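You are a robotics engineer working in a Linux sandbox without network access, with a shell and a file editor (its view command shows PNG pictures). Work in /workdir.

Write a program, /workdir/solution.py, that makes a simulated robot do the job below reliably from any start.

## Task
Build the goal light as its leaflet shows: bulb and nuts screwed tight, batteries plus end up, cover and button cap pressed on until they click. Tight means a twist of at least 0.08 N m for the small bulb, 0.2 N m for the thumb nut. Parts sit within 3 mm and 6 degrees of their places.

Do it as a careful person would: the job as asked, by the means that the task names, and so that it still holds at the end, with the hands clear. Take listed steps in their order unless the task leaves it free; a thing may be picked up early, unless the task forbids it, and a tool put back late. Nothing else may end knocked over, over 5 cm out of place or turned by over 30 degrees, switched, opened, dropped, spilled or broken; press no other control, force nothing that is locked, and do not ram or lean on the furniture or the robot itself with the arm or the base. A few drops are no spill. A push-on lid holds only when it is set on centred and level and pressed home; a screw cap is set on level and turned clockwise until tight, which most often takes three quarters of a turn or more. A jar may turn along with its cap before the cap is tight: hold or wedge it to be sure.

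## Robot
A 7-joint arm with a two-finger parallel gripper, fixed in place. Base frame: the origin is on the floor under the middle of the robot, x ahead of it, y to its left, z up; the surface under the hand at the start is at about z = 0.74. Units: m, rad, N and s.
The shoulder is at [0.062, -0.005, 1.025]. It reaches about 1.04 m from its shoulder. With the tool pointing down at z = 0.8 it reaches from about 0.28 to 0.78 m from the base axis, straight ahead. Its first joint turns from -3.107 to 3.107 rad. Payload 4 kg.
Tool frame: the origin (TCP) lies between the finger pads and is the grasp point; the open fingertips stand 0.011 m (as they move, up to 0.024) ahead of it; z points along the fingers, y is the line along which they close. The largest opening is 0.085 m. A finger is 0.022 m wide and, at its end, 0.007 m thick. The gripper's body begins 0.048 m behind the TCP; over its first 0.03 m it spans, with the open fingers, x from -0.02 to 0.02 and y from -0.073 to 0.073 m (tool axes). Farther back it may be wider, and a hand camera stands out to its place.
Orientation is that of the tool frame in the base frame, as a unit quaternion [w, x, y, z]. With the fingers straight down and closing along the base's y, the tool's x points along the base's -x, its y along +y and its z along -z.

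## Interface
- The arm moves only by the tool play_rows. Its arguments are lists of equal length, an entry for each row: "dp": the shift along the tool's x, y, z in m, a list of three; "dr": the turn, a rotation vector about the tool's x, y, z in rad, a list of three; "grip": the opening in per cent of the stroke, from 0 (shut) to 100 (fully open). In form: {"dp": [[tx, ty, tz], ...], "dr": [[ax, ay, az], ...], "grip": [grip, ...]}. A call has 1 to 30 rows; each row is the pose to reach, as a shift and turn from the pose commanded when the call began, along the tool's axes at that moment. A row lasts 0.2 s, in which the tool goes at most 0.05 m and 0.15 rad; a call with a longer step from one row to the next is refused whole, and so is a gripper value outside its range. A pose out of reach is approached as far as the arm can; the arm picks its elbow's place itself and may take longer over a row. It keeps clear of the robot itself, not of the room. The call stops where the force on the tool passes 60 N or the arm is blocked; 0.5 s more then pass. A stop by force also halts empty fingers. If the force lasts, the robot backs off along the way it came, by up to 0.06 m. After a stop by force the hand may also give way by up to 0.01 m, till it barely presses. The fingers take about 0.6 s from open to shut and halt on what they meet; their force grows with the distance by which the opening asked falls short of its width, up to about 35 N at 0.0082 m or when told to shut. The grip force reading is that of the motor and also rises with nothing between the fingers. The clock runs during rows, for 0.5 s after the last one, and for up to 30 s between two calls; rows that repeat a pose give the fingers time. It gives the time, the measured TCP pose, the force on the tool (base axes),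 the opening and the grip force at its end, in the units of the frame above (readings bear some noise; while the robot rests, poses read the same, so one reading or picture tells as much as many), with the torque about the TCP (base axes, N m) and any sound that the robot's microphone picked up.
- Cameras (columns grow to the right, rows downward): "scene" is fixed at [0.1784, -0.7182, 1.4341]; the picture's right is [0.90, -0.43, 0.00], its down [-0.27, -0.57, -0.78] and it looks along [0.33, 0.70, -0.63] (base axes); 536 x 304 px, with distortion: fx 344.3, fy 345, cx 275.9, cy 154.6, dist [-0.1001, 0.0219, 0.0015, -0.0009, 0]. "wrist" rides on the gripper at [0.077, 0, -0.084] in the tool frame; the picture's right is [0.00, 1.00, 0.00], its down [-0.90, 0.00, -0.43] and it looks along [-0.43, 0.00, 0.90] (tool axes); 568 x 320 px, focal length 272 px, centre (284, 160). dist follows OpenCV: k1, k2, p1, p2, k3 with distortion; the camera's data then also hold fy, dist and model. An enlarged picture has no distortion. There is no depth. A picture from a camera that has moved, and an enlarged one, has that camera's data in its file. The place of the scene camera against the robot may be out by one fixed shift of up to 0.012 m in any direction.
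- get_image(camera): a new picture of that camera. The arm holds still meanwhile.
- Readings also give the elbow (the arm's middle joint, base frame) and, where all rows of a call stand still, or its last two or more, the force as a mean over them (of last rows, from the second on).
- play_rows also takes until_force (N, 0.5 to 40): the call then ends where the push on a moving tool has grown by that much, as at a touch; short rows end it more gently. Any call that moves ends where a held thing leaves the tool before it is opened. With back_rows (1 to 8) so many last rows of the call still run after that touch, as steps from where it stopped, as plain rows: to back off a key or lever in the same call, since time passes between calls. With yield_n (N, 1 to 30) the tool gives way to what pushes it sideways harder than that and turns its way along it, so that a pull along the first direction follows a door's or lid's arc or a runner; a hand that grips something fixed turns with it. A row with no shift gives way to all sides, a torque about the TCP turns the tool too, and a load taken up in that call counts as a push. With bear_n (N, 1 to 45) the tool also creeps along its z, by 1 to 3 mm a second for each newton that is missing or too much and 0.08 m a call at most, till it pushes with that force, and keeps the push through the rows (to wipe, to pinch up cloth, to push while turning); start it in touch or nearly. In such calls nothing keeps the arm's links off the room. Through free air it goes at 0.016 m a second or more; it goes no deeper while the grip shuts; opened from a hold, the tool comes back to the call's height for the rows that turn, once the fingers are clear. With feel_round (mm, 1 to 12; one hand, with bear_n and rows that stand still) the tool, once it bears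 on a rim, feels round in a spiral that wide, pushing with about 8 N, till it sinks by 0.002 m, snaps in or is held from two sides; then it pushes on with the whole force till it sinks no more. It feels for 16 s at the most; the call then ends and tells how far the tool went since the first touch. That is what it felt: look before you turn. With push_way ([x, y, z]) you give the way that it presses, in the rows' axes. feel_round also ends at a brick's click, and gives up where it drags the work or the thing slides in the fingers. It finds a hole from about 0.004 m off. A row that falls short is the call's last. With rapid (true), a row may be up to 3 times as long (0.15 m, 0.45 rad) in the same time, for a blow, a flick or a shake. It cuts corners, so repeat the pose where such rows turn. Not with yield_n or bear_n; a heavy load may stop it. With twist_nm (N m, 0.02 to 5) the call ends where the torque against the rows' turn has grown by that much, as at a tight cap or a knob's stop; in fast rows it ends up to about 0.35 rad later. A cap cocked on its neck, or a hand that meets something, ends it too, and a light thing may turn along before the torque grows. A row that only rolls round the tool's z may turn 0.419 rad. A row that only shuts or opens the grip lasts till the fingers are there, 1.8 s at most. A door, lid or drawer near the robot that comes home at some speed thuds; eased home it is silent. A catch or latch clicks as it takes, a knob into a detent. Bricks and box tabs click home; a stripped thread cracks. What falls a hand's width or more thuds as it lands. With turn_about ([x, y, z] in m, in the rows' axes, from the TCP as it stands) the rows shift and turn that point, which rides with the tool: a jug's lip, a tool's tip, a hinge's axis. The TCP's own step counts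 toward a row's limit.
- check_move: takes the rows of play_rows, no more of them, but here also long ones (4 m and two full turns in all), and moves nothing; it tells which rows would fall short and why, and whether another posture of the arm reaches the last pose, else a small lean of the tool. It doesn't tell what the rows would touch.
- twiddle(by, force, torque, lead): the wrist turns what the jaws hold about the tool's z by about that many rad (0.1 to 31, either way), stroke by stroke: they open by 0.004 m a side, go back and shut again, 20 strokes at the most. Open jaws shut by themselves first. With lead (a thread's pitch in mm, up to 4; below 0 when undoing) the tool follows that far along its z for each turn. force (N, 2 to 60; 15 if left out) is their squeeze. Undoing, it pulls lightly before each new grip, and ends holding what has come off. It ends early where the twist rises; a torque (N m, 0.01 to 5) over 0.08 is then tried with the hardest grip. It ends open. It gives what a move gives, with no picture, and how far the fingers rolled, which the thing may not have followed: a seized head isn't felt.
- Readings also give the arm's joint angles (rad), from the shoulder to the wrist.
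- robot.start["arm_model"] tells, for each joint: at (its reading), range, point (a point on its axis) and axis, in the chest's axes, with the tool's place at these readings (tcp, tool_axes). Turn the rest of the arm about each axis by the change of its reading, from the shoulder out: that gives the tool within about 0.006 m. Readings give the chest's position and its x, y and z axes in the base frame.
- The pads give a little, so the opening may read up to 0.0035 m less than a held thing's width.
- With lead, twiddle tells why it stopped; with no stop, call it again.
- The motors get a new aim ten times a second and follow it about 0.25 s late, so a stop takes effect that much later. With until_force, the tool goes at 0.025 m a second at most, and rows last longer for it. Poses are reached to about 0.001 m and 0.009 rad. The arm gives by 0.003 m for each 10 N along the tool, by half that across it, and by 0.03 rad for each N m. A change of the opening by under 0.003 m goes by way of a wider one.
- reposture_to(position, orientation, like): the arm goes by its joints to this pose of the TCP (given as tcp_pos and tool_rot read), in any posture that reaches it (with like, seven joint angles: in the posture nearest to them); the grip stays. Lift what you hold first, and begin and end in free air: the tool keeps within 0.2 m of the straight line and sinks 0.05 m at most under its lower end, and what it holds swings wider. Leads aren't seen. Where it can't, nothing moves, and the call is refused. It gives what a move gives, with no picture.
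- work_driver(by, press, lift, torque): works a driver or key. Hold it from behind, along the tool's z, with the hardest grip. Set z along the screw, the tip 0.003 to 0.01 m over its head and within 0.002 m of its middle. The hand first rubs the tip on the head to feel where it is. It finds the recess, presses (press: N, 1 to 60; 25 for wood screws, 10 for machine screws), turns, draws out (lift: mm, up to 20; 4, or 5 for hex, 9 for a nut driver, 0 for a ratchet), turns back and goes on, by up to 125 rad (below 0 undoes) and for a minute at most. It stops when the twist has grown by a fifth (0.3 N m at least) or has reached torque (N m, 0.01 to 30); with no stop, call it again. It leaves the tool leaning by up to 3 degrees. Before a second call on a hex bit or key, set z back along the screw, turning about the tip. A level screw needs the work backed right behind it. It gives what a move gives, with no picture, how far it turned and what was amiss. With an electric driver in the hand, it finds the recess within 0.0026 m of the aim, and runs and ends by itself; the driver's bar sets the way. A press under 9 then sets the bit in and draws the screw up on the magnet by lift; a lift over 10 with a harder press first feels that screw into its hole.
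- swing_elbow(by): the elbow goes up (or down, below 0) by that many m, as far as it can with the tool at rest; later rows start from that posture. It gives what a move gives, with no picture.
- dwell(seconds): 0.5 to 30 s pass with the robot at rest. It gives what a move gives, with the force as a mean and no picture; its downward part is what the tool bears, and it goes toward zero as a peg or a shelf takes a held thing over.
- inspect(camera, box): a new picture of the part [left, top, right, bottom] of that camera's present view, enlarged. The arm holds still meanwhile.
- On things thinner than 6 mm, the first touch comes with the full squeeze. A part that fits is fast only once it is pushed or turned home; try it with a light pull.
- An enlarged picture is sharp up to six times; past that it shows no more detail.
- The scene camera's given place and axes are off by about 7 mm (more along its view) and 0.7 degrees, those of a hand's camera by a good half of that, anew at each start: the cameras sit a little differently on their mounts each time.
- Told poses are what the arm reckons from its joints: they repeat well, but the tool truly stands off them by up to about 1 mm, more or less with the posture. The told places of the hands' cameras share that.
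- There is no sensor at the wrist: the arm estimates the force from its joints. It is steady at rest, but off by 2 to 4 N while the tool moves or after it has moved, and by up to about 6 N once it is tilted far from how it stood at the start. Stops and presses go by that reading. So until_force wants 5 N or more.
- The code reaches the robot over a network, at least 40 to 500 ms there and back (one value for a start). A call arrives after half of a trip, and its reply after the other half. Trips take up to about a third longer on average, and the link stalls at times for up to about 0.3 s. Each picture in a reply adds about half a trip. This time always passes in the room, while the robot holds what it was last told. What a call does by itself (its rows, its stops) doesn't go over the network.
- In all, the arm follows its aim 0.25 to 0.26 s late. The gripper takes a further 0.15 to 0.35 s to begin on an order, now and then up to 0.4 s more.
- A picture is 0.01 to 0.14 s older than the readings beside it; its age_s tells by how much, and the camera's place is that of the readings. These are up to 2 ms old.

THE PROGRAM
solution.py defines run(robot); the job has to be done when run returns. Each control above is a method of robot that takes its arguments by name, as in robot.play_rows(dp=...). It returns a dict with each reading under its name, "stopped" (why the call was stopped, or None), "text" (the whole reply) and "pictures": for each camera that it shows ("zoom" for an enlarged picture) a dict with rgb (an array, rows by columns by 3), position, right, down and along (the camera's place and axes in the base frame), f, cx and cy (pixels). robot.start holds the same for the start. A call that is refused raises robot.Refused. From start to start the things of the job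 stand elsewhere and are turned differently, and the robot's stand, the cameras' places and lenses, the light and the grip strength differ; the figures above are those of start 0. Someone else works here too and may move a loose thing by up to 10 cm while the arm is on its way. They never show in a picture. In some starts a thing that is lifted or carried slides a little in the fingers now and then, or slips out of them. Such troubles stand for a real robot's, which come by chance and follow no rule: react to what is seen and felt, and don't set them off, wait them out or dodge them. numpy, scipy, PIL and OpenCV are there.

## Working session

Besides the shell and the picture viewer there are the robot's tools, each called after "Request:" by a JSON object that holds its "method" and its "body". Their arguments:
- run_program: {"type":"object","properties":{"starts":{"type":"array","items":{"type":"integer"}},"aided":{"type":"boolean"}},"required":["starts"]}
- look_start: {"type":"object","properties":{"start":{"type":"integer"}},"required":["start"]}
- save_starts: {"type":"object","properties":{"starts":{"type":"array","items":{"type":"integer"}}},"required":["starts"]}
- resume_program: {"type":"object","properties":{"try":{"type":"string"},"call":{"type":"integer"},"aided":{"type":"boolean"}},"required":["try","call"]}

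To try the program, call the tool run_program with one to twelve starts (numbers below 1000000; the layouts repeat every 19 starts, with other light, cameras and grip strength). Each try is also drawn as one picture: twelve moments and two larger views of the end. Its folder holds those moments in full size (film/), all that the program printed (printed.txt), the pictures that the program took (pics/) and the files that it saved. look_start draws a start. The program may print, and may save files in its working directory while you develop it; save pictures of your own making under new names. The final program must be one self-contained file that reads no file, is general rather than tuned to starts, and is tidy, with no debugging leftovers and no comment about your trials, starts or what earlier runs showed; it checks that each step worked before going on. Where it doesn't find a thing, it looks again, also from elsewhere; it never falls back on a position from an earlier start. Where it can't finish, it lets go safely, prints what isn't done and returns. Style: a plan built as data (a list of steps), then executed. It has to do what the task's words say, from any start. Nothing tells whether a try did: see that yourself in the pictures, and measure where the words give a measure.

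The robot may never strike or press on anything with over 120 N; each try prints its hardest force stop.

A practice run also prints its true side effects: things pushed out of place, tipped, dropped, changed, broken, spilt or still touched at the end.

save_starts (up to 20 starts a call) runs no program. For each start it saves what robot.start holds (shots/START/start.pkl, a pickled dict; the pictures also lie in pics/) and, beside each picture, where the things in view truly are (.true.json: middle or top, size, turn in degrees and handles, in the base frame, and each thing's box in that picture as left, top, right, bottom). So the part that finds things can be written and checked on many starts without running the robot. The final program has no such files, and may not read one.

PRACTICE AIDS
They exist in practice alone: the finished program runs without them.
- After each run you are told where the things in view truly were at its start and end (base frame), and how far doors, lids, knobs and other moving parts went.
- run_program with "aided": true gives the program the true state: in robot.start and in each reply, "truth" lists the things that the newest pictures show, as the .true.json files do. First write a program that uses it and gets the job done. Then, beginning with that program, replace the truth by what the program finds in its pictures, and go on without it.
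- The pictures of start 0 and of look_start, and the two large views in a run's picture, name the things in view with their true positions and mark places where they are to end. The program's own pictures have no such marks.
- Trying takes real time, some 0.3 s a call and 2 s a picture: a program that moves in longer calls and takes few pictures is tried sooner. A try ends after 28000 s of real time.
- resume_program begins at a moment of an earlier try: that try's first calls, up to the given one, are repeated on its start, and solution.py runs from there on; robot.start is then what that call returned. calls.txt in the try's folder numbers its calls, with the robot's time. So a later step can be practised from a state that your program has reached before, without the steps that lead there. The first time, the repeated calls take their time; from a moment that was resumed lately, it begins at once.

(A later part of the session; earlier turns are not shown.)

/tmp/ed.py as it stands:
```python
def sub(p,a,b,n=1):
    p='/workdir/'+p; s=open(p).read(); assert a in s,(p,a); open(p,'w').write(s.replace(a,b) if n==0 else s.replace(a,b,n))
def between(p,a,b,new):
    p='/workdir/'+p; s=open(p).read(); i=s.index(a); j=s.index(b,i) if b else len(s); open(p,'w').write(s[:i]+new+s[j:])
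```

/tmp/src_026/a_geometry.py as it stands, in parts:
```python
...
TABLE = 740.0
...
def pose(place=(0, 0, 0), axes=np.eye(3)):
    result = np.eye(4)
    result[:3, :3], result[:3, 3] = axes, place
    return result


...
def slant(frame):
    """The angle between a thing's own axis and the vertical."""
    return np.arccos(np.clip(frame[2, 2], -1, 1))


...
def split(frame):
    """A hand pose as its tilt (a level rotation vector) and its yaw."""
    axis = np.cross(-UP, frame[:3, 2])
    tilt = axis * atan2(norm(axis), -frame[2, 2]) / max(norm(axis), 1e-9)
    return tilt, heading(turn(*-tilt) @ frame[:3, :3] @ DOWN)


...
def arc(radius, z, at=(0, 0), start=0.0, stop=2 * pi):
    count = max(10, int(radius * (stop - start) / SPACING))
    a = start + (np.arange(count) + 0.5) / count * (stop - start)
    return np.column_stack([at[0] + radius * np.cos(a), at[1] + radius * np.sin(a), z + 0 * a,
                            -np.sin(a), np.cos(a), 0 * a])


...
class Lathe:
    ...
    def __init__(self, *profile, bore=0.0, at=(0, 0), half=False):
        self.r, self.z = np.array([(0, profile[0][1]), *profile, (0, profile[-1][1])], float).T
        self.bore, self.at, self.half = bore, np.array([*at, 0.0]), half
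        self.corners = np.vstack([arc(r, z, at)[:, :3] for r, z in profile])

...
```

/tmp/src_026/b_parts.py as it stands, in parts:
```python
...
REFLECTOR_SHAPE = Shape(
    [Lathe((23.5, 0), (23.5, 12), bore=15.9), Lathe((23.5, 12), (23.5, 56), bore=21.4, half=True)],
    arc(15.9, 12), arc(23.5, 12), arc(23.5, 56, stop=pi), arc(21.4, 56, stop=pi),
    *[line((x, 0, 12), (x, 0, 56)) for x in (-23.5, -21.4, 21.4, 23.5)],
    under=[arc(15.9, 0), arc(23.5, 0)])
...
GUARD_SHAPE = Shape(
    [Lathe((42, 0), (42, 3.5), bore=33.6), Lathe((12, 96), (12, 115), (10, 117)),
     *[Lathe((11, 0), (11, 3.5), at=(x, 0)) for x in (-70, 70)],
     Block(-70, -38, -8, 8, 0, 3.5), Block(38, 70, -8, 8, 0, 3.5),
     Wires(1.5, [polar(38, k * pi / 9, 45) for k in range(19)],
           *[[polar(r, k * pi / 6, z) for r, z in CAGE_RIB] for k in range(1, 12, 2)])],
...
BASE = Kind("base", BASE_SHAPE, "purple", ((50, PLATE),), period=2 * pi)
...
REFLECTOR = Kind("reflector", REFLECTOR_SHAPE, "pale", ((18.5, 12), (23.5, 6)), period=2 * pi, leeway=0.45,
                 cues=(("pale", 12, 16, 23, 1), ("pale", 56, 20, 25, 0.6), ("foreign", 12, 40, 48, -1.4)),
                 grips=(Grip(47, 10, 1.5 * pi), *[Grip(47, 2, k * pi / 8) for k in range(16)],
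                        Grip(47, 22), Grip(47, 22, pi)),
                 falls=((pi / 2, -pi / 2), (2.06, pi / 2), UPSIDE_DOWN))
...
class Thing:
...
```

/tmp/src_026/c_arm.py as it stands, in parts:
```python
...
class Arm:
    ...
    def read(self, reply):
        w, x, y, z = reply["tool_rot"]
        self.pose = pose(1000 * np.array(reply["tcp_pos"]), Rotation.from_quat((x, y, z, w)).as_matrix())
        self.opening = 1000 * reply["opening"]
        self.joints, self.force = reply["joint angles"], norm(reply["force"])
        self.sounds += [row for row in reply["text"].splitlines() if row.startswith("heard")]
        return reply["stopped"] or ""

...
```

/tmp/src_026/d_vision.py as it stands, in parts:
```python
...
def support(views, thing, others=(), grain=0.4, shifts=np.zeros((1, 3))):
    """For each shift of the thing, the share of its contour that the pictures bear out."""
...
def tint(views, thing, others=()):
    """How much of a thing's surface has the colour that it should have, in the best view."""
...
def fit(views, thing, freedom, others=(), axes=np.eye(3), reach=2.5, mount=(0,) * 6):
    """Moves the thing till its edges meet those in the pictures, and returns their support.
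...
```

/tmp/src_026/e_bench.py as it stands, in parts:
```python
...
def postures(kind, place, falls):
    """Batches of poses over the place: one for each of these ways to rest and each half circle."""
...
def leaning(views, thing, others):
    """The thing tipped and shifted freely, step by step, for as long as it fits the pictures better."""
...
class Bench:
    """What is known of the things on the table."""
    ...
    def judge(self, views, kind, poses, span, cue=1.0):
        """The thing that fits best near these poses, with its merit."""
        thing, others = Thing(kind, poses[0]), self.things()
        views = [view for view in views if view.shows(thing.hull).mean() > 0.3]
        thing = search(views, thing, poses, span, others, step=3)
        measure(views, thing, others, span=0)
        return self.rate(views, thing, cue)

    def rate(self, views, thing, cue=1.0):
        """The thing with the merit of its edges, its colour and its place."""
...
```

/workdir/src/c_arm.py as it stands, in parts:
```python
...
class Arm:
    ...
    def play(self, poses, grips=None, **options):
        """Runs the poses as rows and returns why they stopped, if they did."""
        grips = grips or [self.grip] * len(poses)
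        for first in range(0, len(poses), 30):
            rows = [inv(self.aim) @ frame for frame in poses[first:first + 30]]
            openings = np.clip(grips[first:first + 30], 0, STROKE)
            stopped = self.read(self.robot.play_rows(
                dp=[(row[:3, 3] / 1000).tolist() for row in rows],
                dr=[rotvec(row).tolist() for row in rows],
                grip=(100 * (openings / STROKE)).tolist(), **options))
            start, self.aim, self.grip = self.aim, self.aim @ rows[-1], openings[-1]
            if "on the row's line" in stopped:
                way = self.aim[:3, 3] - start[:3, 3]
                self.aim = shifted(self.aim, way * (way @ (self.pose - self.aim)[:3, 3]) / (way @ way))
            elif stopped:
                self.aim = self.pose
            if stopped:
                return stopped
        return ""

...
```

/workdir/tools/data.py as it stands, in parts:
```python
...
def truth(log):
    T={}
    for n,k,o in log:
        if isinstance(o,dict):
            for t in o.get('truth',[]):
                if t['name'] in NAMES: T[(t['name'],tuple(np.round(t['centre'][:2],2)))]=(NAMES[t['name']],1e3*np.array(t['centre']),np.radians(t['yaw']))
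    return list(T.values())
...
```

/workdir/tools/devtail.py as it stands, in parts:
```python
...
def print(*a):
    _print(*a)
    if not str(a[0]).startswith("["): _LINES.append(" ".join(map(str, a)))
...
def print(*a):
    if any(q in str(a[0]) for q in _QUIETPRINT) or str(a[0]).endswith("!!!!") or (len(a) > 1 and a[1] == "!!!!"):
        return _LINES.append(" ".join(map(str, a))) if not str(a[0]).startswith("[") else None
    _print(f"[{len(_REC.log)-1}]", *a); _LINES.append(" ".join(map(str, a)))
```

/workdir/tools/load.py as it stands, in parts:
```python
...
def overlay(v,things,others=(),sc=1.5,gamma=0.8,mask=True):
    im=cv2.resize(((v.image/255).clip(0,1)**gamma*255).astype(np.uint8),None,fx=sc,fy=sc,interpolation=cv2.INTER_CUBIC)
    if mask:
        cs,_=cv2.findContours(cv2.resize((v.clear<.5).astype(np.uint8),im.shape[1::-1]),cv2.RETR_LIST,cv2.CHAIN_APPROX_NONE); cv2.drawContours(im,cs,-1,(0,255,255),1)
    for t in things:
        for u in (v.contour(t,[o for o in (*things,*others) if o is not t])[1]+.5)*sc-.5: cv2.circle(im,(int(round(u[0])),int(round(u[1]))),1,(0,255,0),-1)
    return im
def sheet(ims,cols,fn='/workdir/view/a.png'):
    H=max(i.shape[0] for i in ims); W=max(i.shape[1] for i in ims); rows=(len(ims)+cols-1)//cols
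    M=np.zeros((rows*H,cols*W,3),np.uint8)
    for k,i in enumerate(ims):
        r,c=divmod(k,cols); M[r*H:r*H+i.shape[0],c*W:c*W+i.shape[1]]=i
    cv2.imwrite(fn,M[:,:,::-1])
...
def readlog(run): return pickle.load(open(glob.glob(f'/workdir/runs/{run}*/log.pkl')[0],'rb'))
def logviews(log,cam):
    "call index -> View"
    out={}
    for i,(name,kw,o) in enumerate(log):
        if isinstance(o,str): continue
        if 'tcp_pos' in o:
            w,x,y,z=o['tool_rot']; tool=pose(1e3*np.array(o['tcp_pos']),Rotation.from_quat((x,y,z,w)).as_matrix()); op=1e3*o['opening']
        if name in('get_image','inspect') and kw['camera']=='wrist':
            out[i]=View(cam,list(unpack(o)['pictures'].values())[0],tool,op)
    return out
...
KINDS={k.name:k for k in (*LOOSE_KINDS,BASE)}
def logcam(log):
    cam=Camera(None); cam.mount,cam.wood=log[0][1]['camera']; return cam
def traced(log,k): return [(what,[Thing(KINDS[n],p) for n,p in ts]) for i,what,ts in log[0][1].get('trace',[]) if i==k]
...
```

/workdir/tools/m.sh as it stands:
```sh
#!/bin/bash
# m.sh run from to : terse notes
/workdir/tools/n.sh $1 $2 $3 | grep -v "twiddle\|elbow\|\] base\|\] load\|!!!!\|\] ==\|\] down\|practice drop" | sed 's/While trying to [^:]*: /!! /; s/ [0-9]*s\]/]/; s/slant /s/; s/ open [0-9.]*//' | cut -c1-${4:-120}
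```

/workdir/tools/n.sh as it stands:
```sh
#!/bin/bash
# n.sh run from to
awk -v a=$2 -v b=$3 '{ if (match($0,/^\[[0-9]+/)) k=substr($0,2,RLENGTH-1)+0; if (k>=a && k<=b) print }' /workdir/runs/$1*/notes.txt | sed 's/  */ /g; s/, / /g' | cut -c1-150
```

View /workdir/view/a.png

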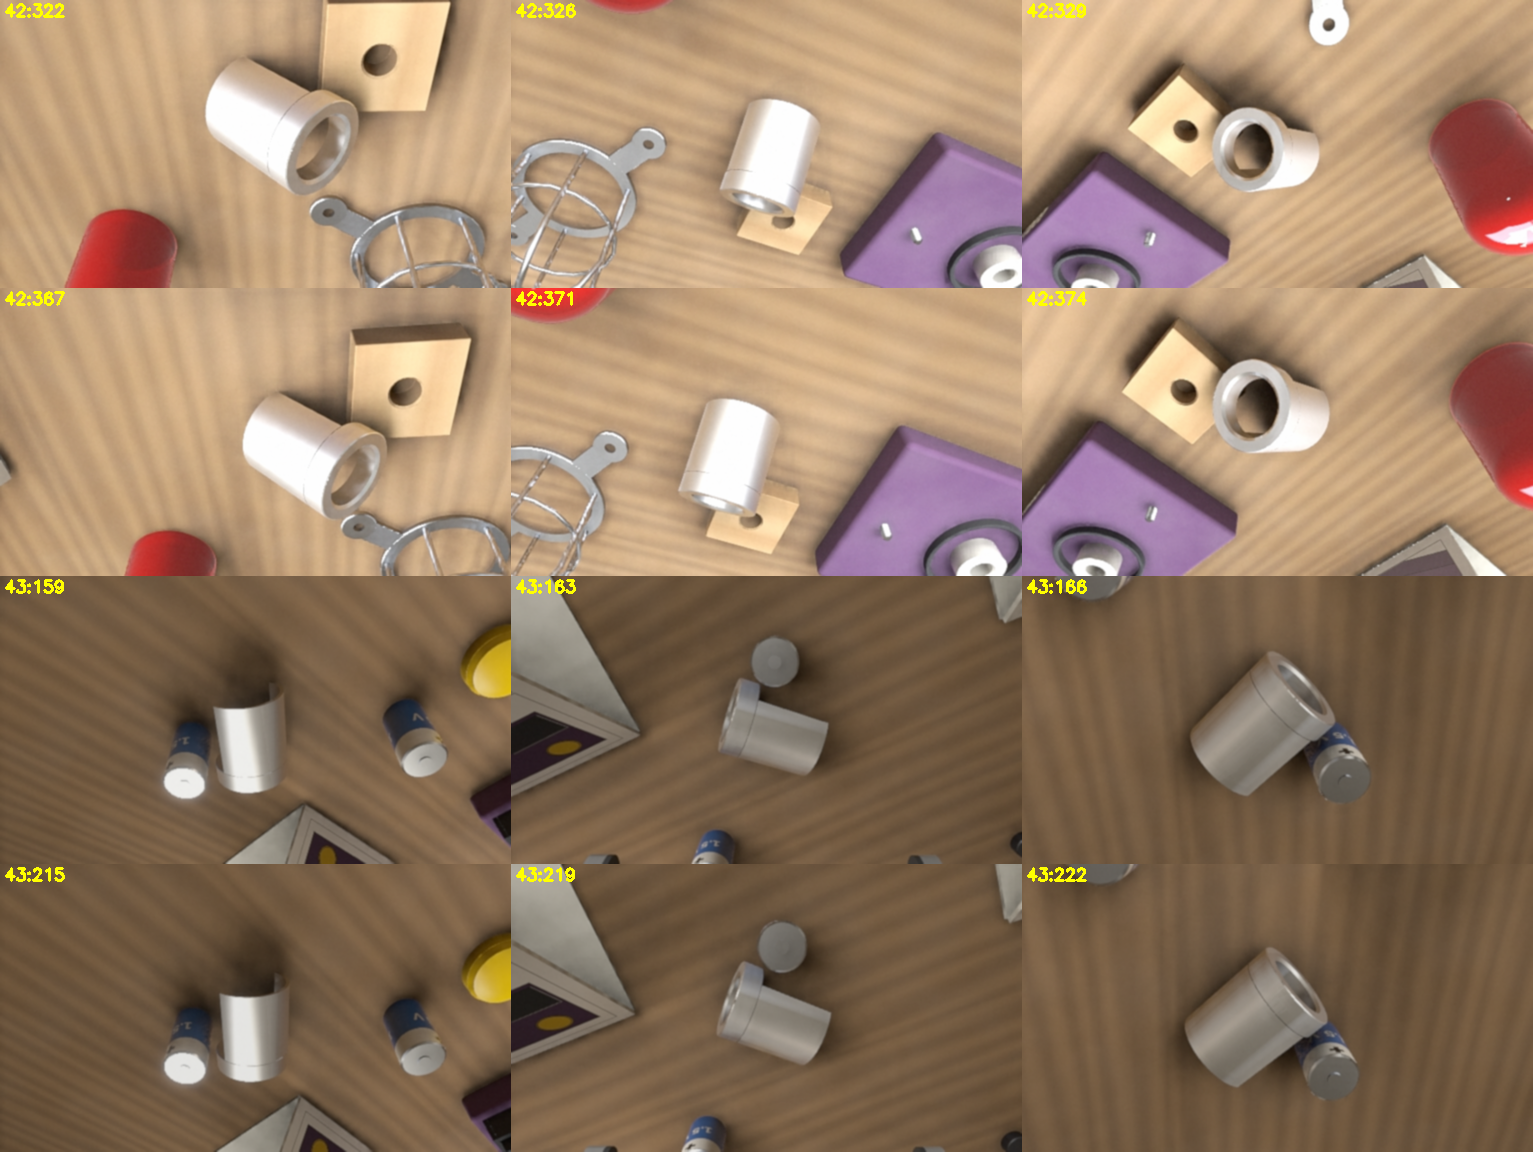

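```bash
cd /workdir && cat > /tmp/e.py <<'E'
from ed import *
sub('src/a_geometry.py',"np.vstack([arc(r, z, at)[:, :3] for r, z in profile])","np.vstack([arc(r, z, at, stop=pi if half else 2 * pi)[:, :3] for r, z in profile])")
E
tools/py /tmp/e.py; cat > /tmp/a.py <<'E'
from load import *
ims=[]
for run,ks,place in (('026_start42',(329,374),(578,214)),('026_start43',(166,222),(742,-274))):
    log=readlog(run); V=logviews(log,logcam(log))
    for k in ks:
        vs=[V[j] for j in V if k-9<j<=k][-3:]
        b=Bench(); b.base=Thing(BASE,log[0][1]['trace'][0][2][0][1])
        best=[]
        for s in (1.85,1.95,2.06):
            for poses in postures(REFLECTOR,(*place,TABLE),((s,pi/2),)):
                t=b.judge(vs,REFLECTOR,poses,21); best.append((t.merit,s,t))
        best.sort(key=lambda x:-x[0]); print([(round(m,2),s) for m,s,t in best])
        t=leaning(vs,best[0][2],[]); fit(vs,t,(3,3,3,.1,.1,.1)); t=b.rate(vs,t)
        up=t.pose[2,:3]
        print(run,k,t.merit,'slant',slant(t.pose),'spin',atan2(up[1],-up[0]),'floor',t.floor,t.middle,support(vs,t),tint(vs,t))
        if k==ks[0]: ims+=[overlay(v,[t],sc=0.9,mask=False) for v in vs]
sheet(ims,3)
E
tools/py /tmp/a.py
```

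```text
[(np.float64(0.83), 2.06), (np.float64(0.77), 2.06), (np.float64(0.75), 1.85), (np.float64(0.75), 1.95), (np.float64(0.75), 1.95), (np.float64(0.75), 1.85)]
026_start42 329 1.2766998792800381 slant 2.4130186267121934 spin 1.566332756257149 floor 740.6624448201338 [578.16 214.01 760.78] [0.67] 0.7916129
[(np.float64(0.81), 2.06), (np.float64(0.8), 1.95), (np.float64(0.79), 1.95), (np.float64(0.77), 1.85), (np.float64(0.77), 2.06), (np.float64(0.75), 1.85)]
026_start42 374 1.2421274361431014 slant 2.4111136322878415 spin 1.5760606046366983 floor 740.6740287622124 [578.05 214.14 760.77] [0.64] 0.7539657
[(np.float64(0.88), 1.85), (np.float64(0.84), 1.95), (np.float64(0.8), 2.06), (np.float64(0.78), 1.95), (np.float64(0.61), 2.06), (np.float64(0.61), 1.85)]
026_start43 166 1.1465196796221453 slant 1.7130141314699956 spin 1.4452639386365098 floor 739.1504363972253 [ 741.63 -274.65  760.15] [0.54] 0.79332024
[(np.float64(0.86), 1.85), (np.float64(0.79), 2.06), (np.float64(0.78), 1.95), (np.float64(0.78), 1.95), (np.float64(0.75), 1.85), (np.float64(0.53), 2.06)]
026_start43 222 1.159925628258705 slant 1.7118656869529811 spin 1.4205636776954131 floor 739.3529008741227 [ 741.77 -274.53  760.37] [0.55] 0.8098963
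```

View /workdir/view/a.png

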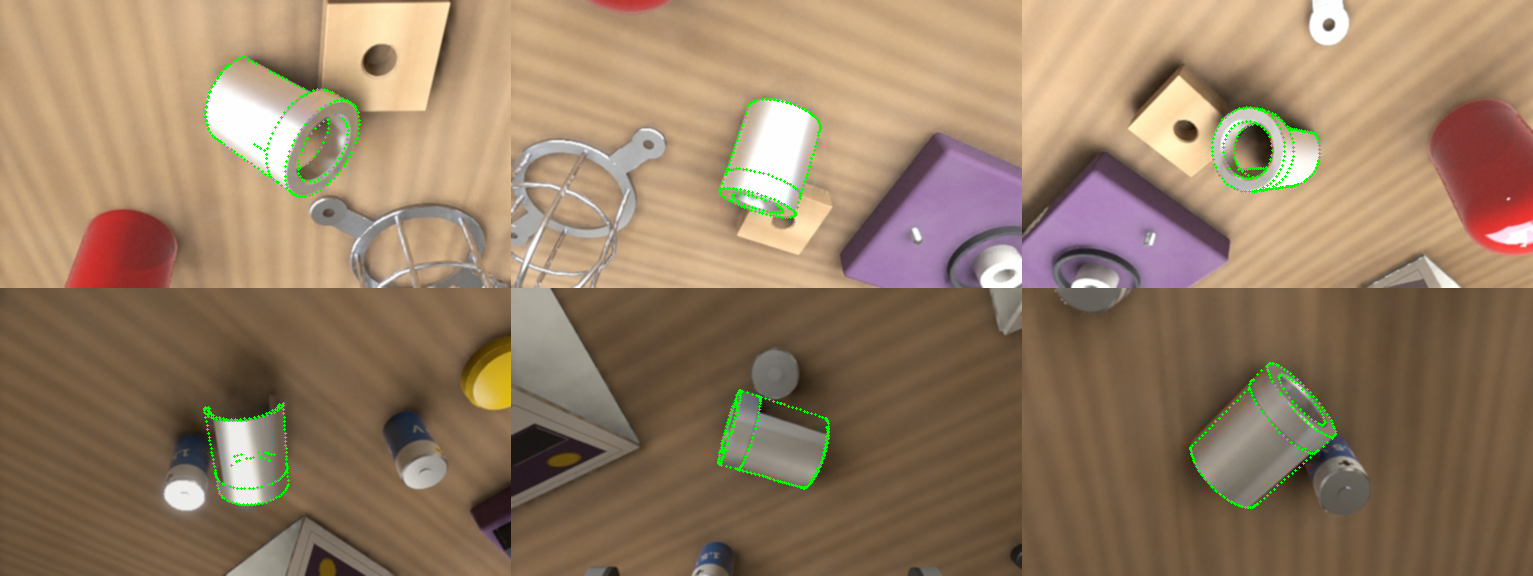

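```bash
cd /workdir && tools/n.sh 026_start42 535 600 | cut -c1-170; echo; tools/n.sh 026_start43 975 1040 | cut -c1-170; echo;  tools/m.sh 026_start43 330 520 170
```

```text
[539 1766s] found n cap:1.49 lens:1.41 cover:1.40 b nut:1.29 rest:1.25 b nut:1.20 ttery:1.16 ttery:1.16 bulb:0.99?L1.3 guard:0.89?L1.8
[548 1816s] identify guard [464.9 191.45 777.09] 1.06/s1.77/z0 0.99/s1.77/z0 0.86/s1.65/z0 0.78/s1.65/z0 | 1.16/s1.76/z2 1.16/s1.76/z2 1.07/s1.76/z2 1
[548 1816s] take guard slant 1.76 tilt 0.57 roll -1.12 w 24 open 42 back 5.0 room 3.33 leaves 0 
[552 1856s] confirm guard [426.44 234.3] 0.62 1.23
[555 1859s] confirm guard [426.16 233.48] 0.58 0.95
[558 1868s] closed 23.9 [0.52 0.46 0.28]
[559 1868s] load 0.34 [-2.5 -0.8 -0.1 0.0 0.5] | 0.42 [-7.4 0.4 7.0 5.6 0.6] 23.9 
[563 1882s] put down [471.64 330.93 732.59] 0.26 721.76
[565 1888s] elbow 1.36 1.16 [-0.24 -0.01 0.18]
[569 1897s] elbow 0.9 0.58 [-0.24 0.05 0.25]
[574 1908s] identify guard [492.32 340.71 774.32] 0.75/s1.77/z0 0.71/s1.65/z0 0.70/s1.77/z0 0.70/s1.65/z0 | 0.46/s0.22/z0 0.70/s1.77/z0 0.69/s1.71/z0 
[580 1952s] elbow 0.61 0.61 [0.11 0.0 0.01]
[585 1964s] identify guard [448.34 200.47 774.31] 0.21/s1.65/z0 0.20/s2.12/z0 0.20/s1.65/z0 0.20/s1.77/z0 | 0.18/s1.72/z0 0.22/s1.64/z1 0.11/s2.14/z0 
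[595 2019s] identify guard [908.06 -164.79 774.31] 0.72/s1.77/z0 0.71/s1.77/z0 0.70/s1.77/z0 0.69/s1.77/z0 | 0.71/s0.21/z5 0.74/s1.84/z8 0.75/s1.78/z8
guard !! no guard is to be seen

[982 3281s] identify button cap [630.01 -210.81 759.96] 1.37/s1.57/z0 1.00/s1.57/z0 0.92/s0.00/z0 0.89/s3.14/z0 | 1.38/s1.57/z0 1.38/s1.57/z0 1.08/s1.
[982 3281s] take button cap slant 1.57 tilt 0.57 roll -1.61 w 40 open 58 back 0.0 room 23.23 leaves 0 
[985 3297s] confirm button cap [626.18 -219.91] 0.74 0.3
[988 3299s] confirm button cap [626.61 -219.81] 0.57 0.49
[991 3305s] closed 39.6 [-0.01 0.13 0.55]
[992 3305s] load 0.83 [0.1 0.1 -0.1 1.3 0.2] | 0.83 [0.1 0.1 0.3 1.5 0.3] 39.6 
[996 3316s] put down [639.45 -213.89 760.16] 1.57 740.21
[1005 3335s] identify button cap [597.56 -198.46 748.77] 0.80/s1.57/z0 0.68/s3.14/z0 0.68/s0.00/z0 0.19/s1.57/z0 | 0.19/s1.59/z0 0.83/s1.46/z0 1.55/s3
[1005 3335s] take button cap slant 3.13 tilt 0.83 roll 0.77 w 40 open 58 back 0.0 room 40.0 leaves 1.57 
[1008 3348s] confirm button cap [597.6 -197.92] 0.9 0.47
[1011 3350s] confirm button cap [597.41 -198.49] 0.9 0.6
[1014 3355s] closed 39.2 [-0.1 -0.56 -0.41]
[1015 3355s] load 0.87 [0.5 -0.0 0.3 -0.1 0.0] | 0.87 [0.6 -0.0 1.3 1.8 -0.0] 39.2 
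[1019 3368s] put down [590.66 -219.16 759.72] 1.57 739.74
[1028 3384s] identify button cap [594.75 -211.12 759.96] 1.38/s1.57/z0 0.97/s1.57/z0 0.91/s0.00/z0 0.89/s3.14/z0 | 1.38/s1.58/z0 1.38/s1.58/z0 1.08/s1
[1028 3384s] take button cap slant 1.57 tilt 0.67 roll -1.61 w 40 open 58 back 0.0 room 13.49 leaves 0 
[1031 3400s] confirm button cap [590.91 -220.02] 0.78 0.21
[1034 3402s] confirm button cap [591.32 -219.76] 0.69 0.51
[1037 3407s] closed 39.2 [-0.33 -0.09 -0.12]
[1038 3407s] load 0.68 [-0.1 0.3 0.0 -0.1 -0.0] | 0.66 [2.4 1.3 0.3 14.5 -3.3] 39.2 

[330] closed 24.0 [0.42 -0.45 1.63]
[333] DROP guard [661.36 -9.53] 1.48 103.49
[349] found n cap:1.48 rest:1.47 lens:1.36 cover:1.35 bulb:1.31 b nut:1.25 ttery:1.20 b nut:0.96?L1.6 ttery:0.93?
[358] identify guard [752.83 -294.33 780.35] 0.67/s2.12/z0 0.54/s2.12/z0 0.35/s1.77/z0 0.27/s1.65/z0 | -0.31/s0.05/z0 0.67/s2.13/z0 0.68/s2.12/z
[368] identify guard [907.16 -170.64 780.35] 0.71/s2.12/z0 0.70/s1.65/z0 0.70/s1.65/z0 0.69/s1.77/z0 | 0.64/s0.15/z0 0.71/s2.12/z0 0.74/s1.70/z0
[378] identify guard [919.0 212.03 780.35] 0.72/s2.12/z0 0.71/s1.77/z0 0.71/s1.77/z0 0.71/s2.12/z0 | 0.64/s0.22/z0 0.67/s2.18/z0 0.76/s1.92/z7 0
guard !! no guard is to be seen
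[394] found rest:1.49 n cap:1.49 lens:1.37 cover:1.36 b nut:1.23 bulb:1.21 ttery:1.17 ttery:0.94? b nut:0.83?L1.6
[404] identify guard [711.48 -272.17 774.31] 0.73/s1.77/z0 0.73/s1.77/z0 0.73/s1.65/z0 0.70/s1.65/z0 | 0.28/s1.90/z0 0.73/s1.88/z12 0.76/s1.78/z
[414] identify guard [964.93 -155.1 774.31] 0.74/s1.77/z0 0.73/s1.65/z0 0.73/s1.65/z0 0.72/s2.12/z0 | 0.62/s0.09/z0 0.81/s1.83/z18 0.73/s1.66/z5
[424] identify guard [933.43 70.68 774.32] 0.73/s1.77/z0 0.73/s1.77/z0 0.73/s1.77/z0 0.72/s1.77/z0 | 0.61/s0.25/z0 0.75/s1.92/z0 0.69/s1.89/z0 0
guard !! no guard is to be seen
[440] found n cap:1.47 rest:1.46 lens:1.37 b nut:1.36 cover:1.26 bulb:1.18 ttery:1.14 ttery:0.93? b nut:0.90?L1.6
[450] identify guard [930.73 6.04 774.31] 0.71/s1.77/z0 0.71/s1.65/z0 0.70/s1.77/z0 0.69/s1.77/z0 | 0.67/s0.10/z0 0.76/s1.84/z0 0.74/s1.58/z8 0.
[461] identify guard [894.02 -20.27 780.35] 0.72/s2.12/z0 0.70/s1.77/z0 0.69/s1.77/z0 0.68/s1.65/z0 | 0.62/s0.23/z0 0.47/s2.09/z0 0.74/s1.86/z3 
[472] identify guard [774.87 -299.37 774.31] 0.71/s1.77/z0 0.62/s1.77/z0 0.55/s2.12/z0 0.52/s0.00/z0 | 0.36/s2.13/z0 0.70/s1.78/z0 0.70/s1.78/z0
guard !! no guard is to be seen
[486] found rest:1.52 n cap:1.51 lens:1.38 b nut:1.38 cover:1.36 bulb:1.32 ttery:1.21 ttery:0.96? b nut:0.89?L1.6
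[495] identify guard [956.83 -153.32 774.32] 0.69/s1.77/z0 0.69/s1.65/z0 0.68/s1.77/z0 0.68/s1.65/z0 | 0.64/s0.04/z0 0.64/s1.92/z24 0.69/s1.65/z
[504] identify guard [952.31 207.95 780.35] 0.72/s2.12/z0 0.72/s2.12/z0 0.72/s1.77/z0 0.71/s1.77/z0 | 0.62/s0.24/z0 0.70/s1.95/z0 0.75/s1.97/z0 
[515] identify guard [944.98 108.11 774.32] 0.72/s1.77/z0 0.71/s1.77/z0 0.71/s1.77/z0 0.70/s2.12/z0 | 0.68/s0.16/z3 0.77/s1.95/z0 0.77/s1.95/z0 
guard !! no guard is to be seen
FAILED guard
```

```bash
cd /workdir && cat > /tmp/a.py <<'E'
from load import *
log=readlog('026_start42')
for k in range(556,568):
    n,kw,o=log[k]
    if n=='play_rows':
        w,x,y,z=o['tool_rot']; tool=pose(1e3*np.array(o['tcp_pos']),Rotation.from_quat((x,y,z,w)).as_matrix())
        print(k,len(kw['dp']),tool[:3,3],split(tool),round(o['opening']*1e3,1),o['force'],o['stopped'],[r for r in o['text'].splitlines() if r.startswith('heard')])
    else: print(k,n)
V=logviews(log,logcam(log)); ims=[]
for k in (548,555,559,567,571,574):
    k=max(j for j in V if j<=k); im=overlay(V[k],[t for w,ts in traced(log,k) for t in ts[:1]],sc=0.9,mask=False); cv2.putText(im,str(k),(4,16),0,0.55,(255,255,0),2); ims.append(im)
log=readlog('026_start43'); V=logviews(log,logcam(log))
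for k in [j for j in V if j<=349][-6:]:
    im=overlay(V[k],[],sc=0.9,mask=False); cv2.putText(im,str(k),(4,16),0,0.55,(255,255,0),2); ims.append(im)
sheet(ims,3)
E
tools/py /tmp/a.py
```

```text
556 2 [531.6  98.5 866. ] (array([ 0.49,  0.29, -0.  ]), 2.333725575984019) 41.6 [0.0, -2.5, -1.7] None []
557 20 [506.  144.9 784.7] (array([ 0.5 ,  0.28, -0.  ]), 2.3263296426745397) 41.6 [-0.6, -0.8, -1.0] None []
558 1 [506.4 144.2 785.1] (array([ 0.5 ,  0.28, -0.  ]), 2.3290708571007395) 23.9 [-0.9, -2.1, -0.3] None []
559 inspect
560 7 [506.1 143.5 915.7] (array([ 0.5 ,  0.28, -0.  ]), 2.3271560170186048) 23.6 [-0.3, -1.7, -1.8] None []
561 15 [484.1 329.8 902.4] (array([-0.  , -0.93,  0.  ]), -3.137118388123372) 23.2 [-1.7, -1.3, -3.9] None []
562 25 [483.6 330.9 854.6] (array([-0.  , -0.94,  0.  ]), -3.1393505020627464) 23.2 [-2.3, -3.2, 1.0] None []
563 1 [483.4 330.8 853.3] (array([-0.01, -0.94,  0.  ]), 3.1371083561716055) 34.4 [-1.1, -1.1, -1.9] None []
564 8 [ 483.7  330.2 1008.7] (array([-0.01, -0.94,  0.  ]), 3.139353012868627) 34.4 [-2.7, -1.5, -3.5] None []
565 swing_elbow
566 16 [ 486.1  268.1 1008.6] (array([ 0.29,  0.07, -0.  ]), 1.8202156614873337) 84.7 [-1.4, -0.7, -1.1] None []
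567 inspect
```

View /workdir/view/a.png

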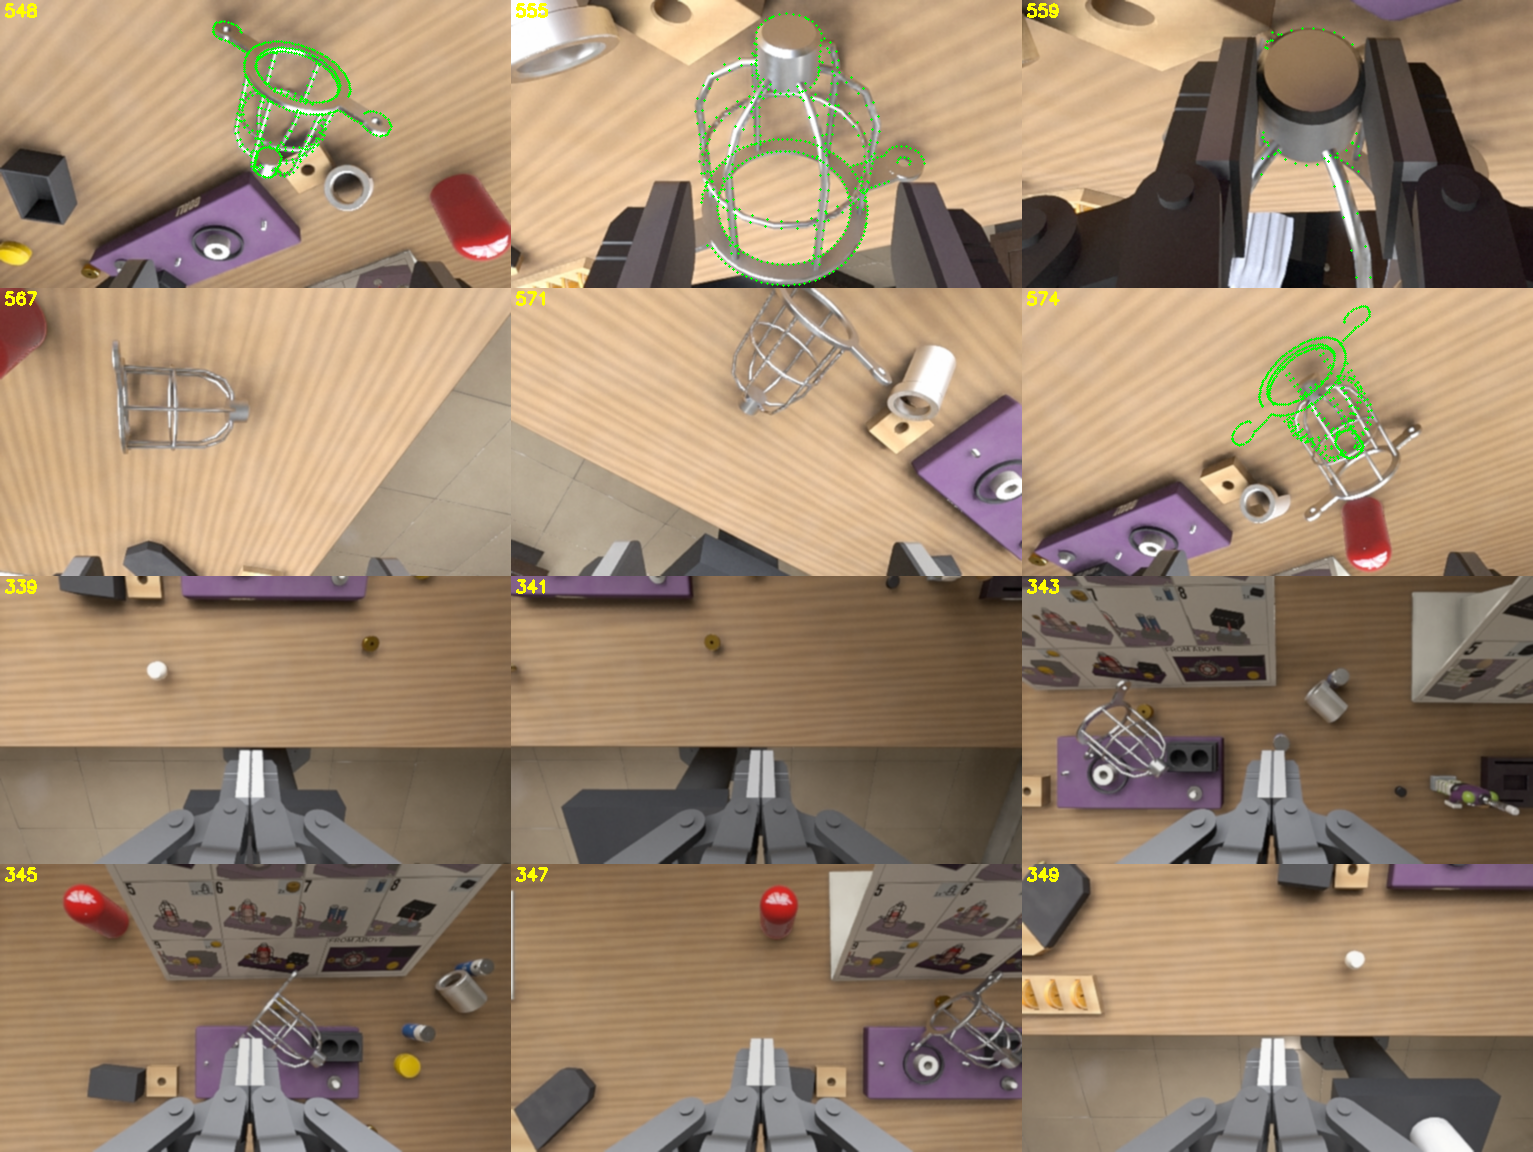

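```bash
cd /workdir && cat > /tmp/bench.py <<'E'
# collects the surveys in which something had to be found anew, with where it later proved to be
from load import *
import re
cases=[]
for d in sorted(glob.glob('/workdir/runs/02[123567]_*')):
    run=d.split('/')[-1]; log=readlog(run+'') if False else pickle.load(open(d+'/log.pkl','rb'))
    tr=log[0][1]['trace']; notes=open(d+'/notes.txt').read().splitlines()
    founds=[(i,ts) for i,w,ts in tr if w=='found']
    conf={}
    for l in notes:
        m=re.match(r'\[(\d+) \d+s\]\s+confirm (.*?) \[.*?\] (\S+)',l)
        if m: conf[int(m.group(1))]=float(m.group(3))
    closed=[int(re.match(r'\[(\d+)',l).group(1)) for l in notes if ' closed ' in l]
    first=founds[0]
    for (i,ts),(ip,tp) in zip(founds[1:],founds):
        nxt=min([c for c in closed if c>i],default=None)
        if nxt is None: continue
        cs=[(j,t[0]) for j,w,t in tr if w=='confirm' and i<j<nxt and conf.get(j,0)>0.5]
        if not cs: continue
        j,(name,P)=cs[-1]; truth=Thing(KINDS[name],P)
        if slant(P)<0.3 and truth.floor<745: continue
        if any(i<k<j for k,_ in founds) and 0: continue
        fitted=max([v for v in log[0][1].values() if isinstance(v,dict) and 'fitted' in v and v['call']<i],key=lambda v:v['call'],default=dict(fitted=[]))['fitted']
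        cases.append(dict(run=run,call=i,first=first,found=ts,truth=(name,P),fitted=fitted))
        print(run,i,name,truth.middle,round(slant(P),2),round(truth.floor))
for run,calls,name,P in (('026_start43',(349,394,440,486),'guard',pose((720,-1,787))@pose(-GUARD_SHAPE.middle)),('026_start42',(317,362,),'reflector',pose((578,214,760))@pose(-REFLECTOR_SHAPE.middle)),('026_start43',(157,213),'reflector',pose((742,-274,760))@pose(-REFLECTOR_SHAPE.middle))):
    log=readlog(run); founds=[(i,ts) for i,w,ts in log[0][1]['trace'] if w=='found']
    for c in calls:
        i,ts=min(founds,key=lambda f:abs(f[0]-c))
        cases.append(dict(run=run,call=i,first=founds[0],found=ts,truth=(name,P),fitted=[])); print(run,i,name)
pickle.dump(cases,open('/tmp/cases.pkl','wb')); print(len(cases))
E
tools/py /tmp/bench.py
```

```text
022_start11 167 lens [604.39 319.16 768.97] 1.57 740
022_start14 292 battery [ 546.68 -163.19  753.04] 1.57 740
022_start14 361 battery [ 549.25 -163.7   753.04] 1.57 740
022_start15 349 battery [ 721.91 -237.22  753.04] 1.57 740
023_start17 54 bulb [681.14 187.48 795.25] 0.02 771
023_start17 84 bulb [809.17 146.38 752.53] 1.31 740
023_start17 111 bulb [809.17 146.38 752.53] 1.31 740
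023_start17 359 lens [439.54 374.7  768.97] 1.57 740
023_start17 607 battery [514.02 -17.49 753.04] 1.57 740
023_start17 746 button cap [634.87  43.98 777.75] 0.0 768
023_start17 762 button cap [634.87  43.98 777.75] 0.0 768
023_start18 330 reflector [570.85 185.39 796.29] 0.01 768
023_start18 611 thumb nut [516.55 194.46 775.5 ] 0.0 768
023_start18 732 battery [703.51 -27.98 753.04] 1.57 740
023_start18 754 battery [703.51 -27.98 753.04] 1.57 740
023_start38 93 reflector [447.6   77.72 763.5 ] 1.57 740
023_start38 128 reflector [432.77  95.92 763.52] 1.57 740
023_start38 182 reflector [570.66  34.9  796.16] 0.01 768
023_start38 236 lens [603.53 369.21 768.97] 1.57 740
023_start38 253 lens [603.53 369.21 768.97] 1.57 740
023_start38 635 battery [452.9  -54.88 753.04] 1.57 740
023_start39 68 bulb [745.39 243.65 752.53] 1.31 740
023_start39 188 lens [440.49 260.53 768.97] 1.57 740
023_start39 326 thumb nut [610.2  200.67 775.5 ] 0.0 768
025_start40 242 reflector [512.1 322.  763.5] 1.57 740
025_start40 304 guard [472.33  97.26 777.21] 1.76 742
025_start40 367 thumb nut [ 451.1  -163.34  752.62] 1.57 740
025_start40 421 battery [461.04  70.61 753.04] 1.57 740
025_start40 552 lens [753.04 -10.85 768.97] 1.57 740
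025_start41 57 bulb [491.82 183.62 752.53] 1.31 740
025_start41 96 bulb [442.08  70.88 752.53] 1.31 740
025_start41 176 guard [524.27 197.58 806.42] 1.63 768
025_start41 237 thumb nut [708.99 264.77 747.5 ] 3.14 740
025_start41 279 thumb nut [707.76 265.01 747.5 ] 3.14 740
025_start41 374 battery [535.8  241.63 781.04] 1.57 768
025_start41 464 button cap [524.61 386.39 748.62] 3.13 740
025_start41 503 button cap [524.61 386.39 748.62] 3.13 740
025_start41 546 button cap [524.51 384.58 748.87] 3.13 740
025_start41 642 lens [675.72 420.44 768.97] 1.57 740
026_start42 240 battery cover [517.21 -38.86 786.5 ] 3.14 768
026_start42 511 guard [465.21 191.29 777.09] 1.76 742
026_start42 539 guard [465.21 191.29 777.09] 1.76 742
026_start42 610 guard [508.86 342.13 774.31] 1.77 740
026_start43 57 bulb [458.11 158.51 753.97] 1.57 740
026_start43 598 battery cover [511.84  29.13 758.5 ] 3.14 740
026_start43 685 battery [630.68 334.23 753.04] 1.57 740
026_start43 950 button cap [ 669.78 -186.15  748.75] 3.14 740
027_start101 49 bulb [926.42 163.76 753.97] 1.57 740
027_start44 129 lens [795.42 272.84 768.97] 1.57 740
027_start45 47 bulb [738.89 291.   752.53] 1.31 740
026_start43 349 guard
026_start43 394 guard
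026_start43 440 guard
026_start43 486 guard
026_start42 319 reflector
026_start42 364 reflector
026_start43 155 reflector
026_start43 202 reflector
58
```

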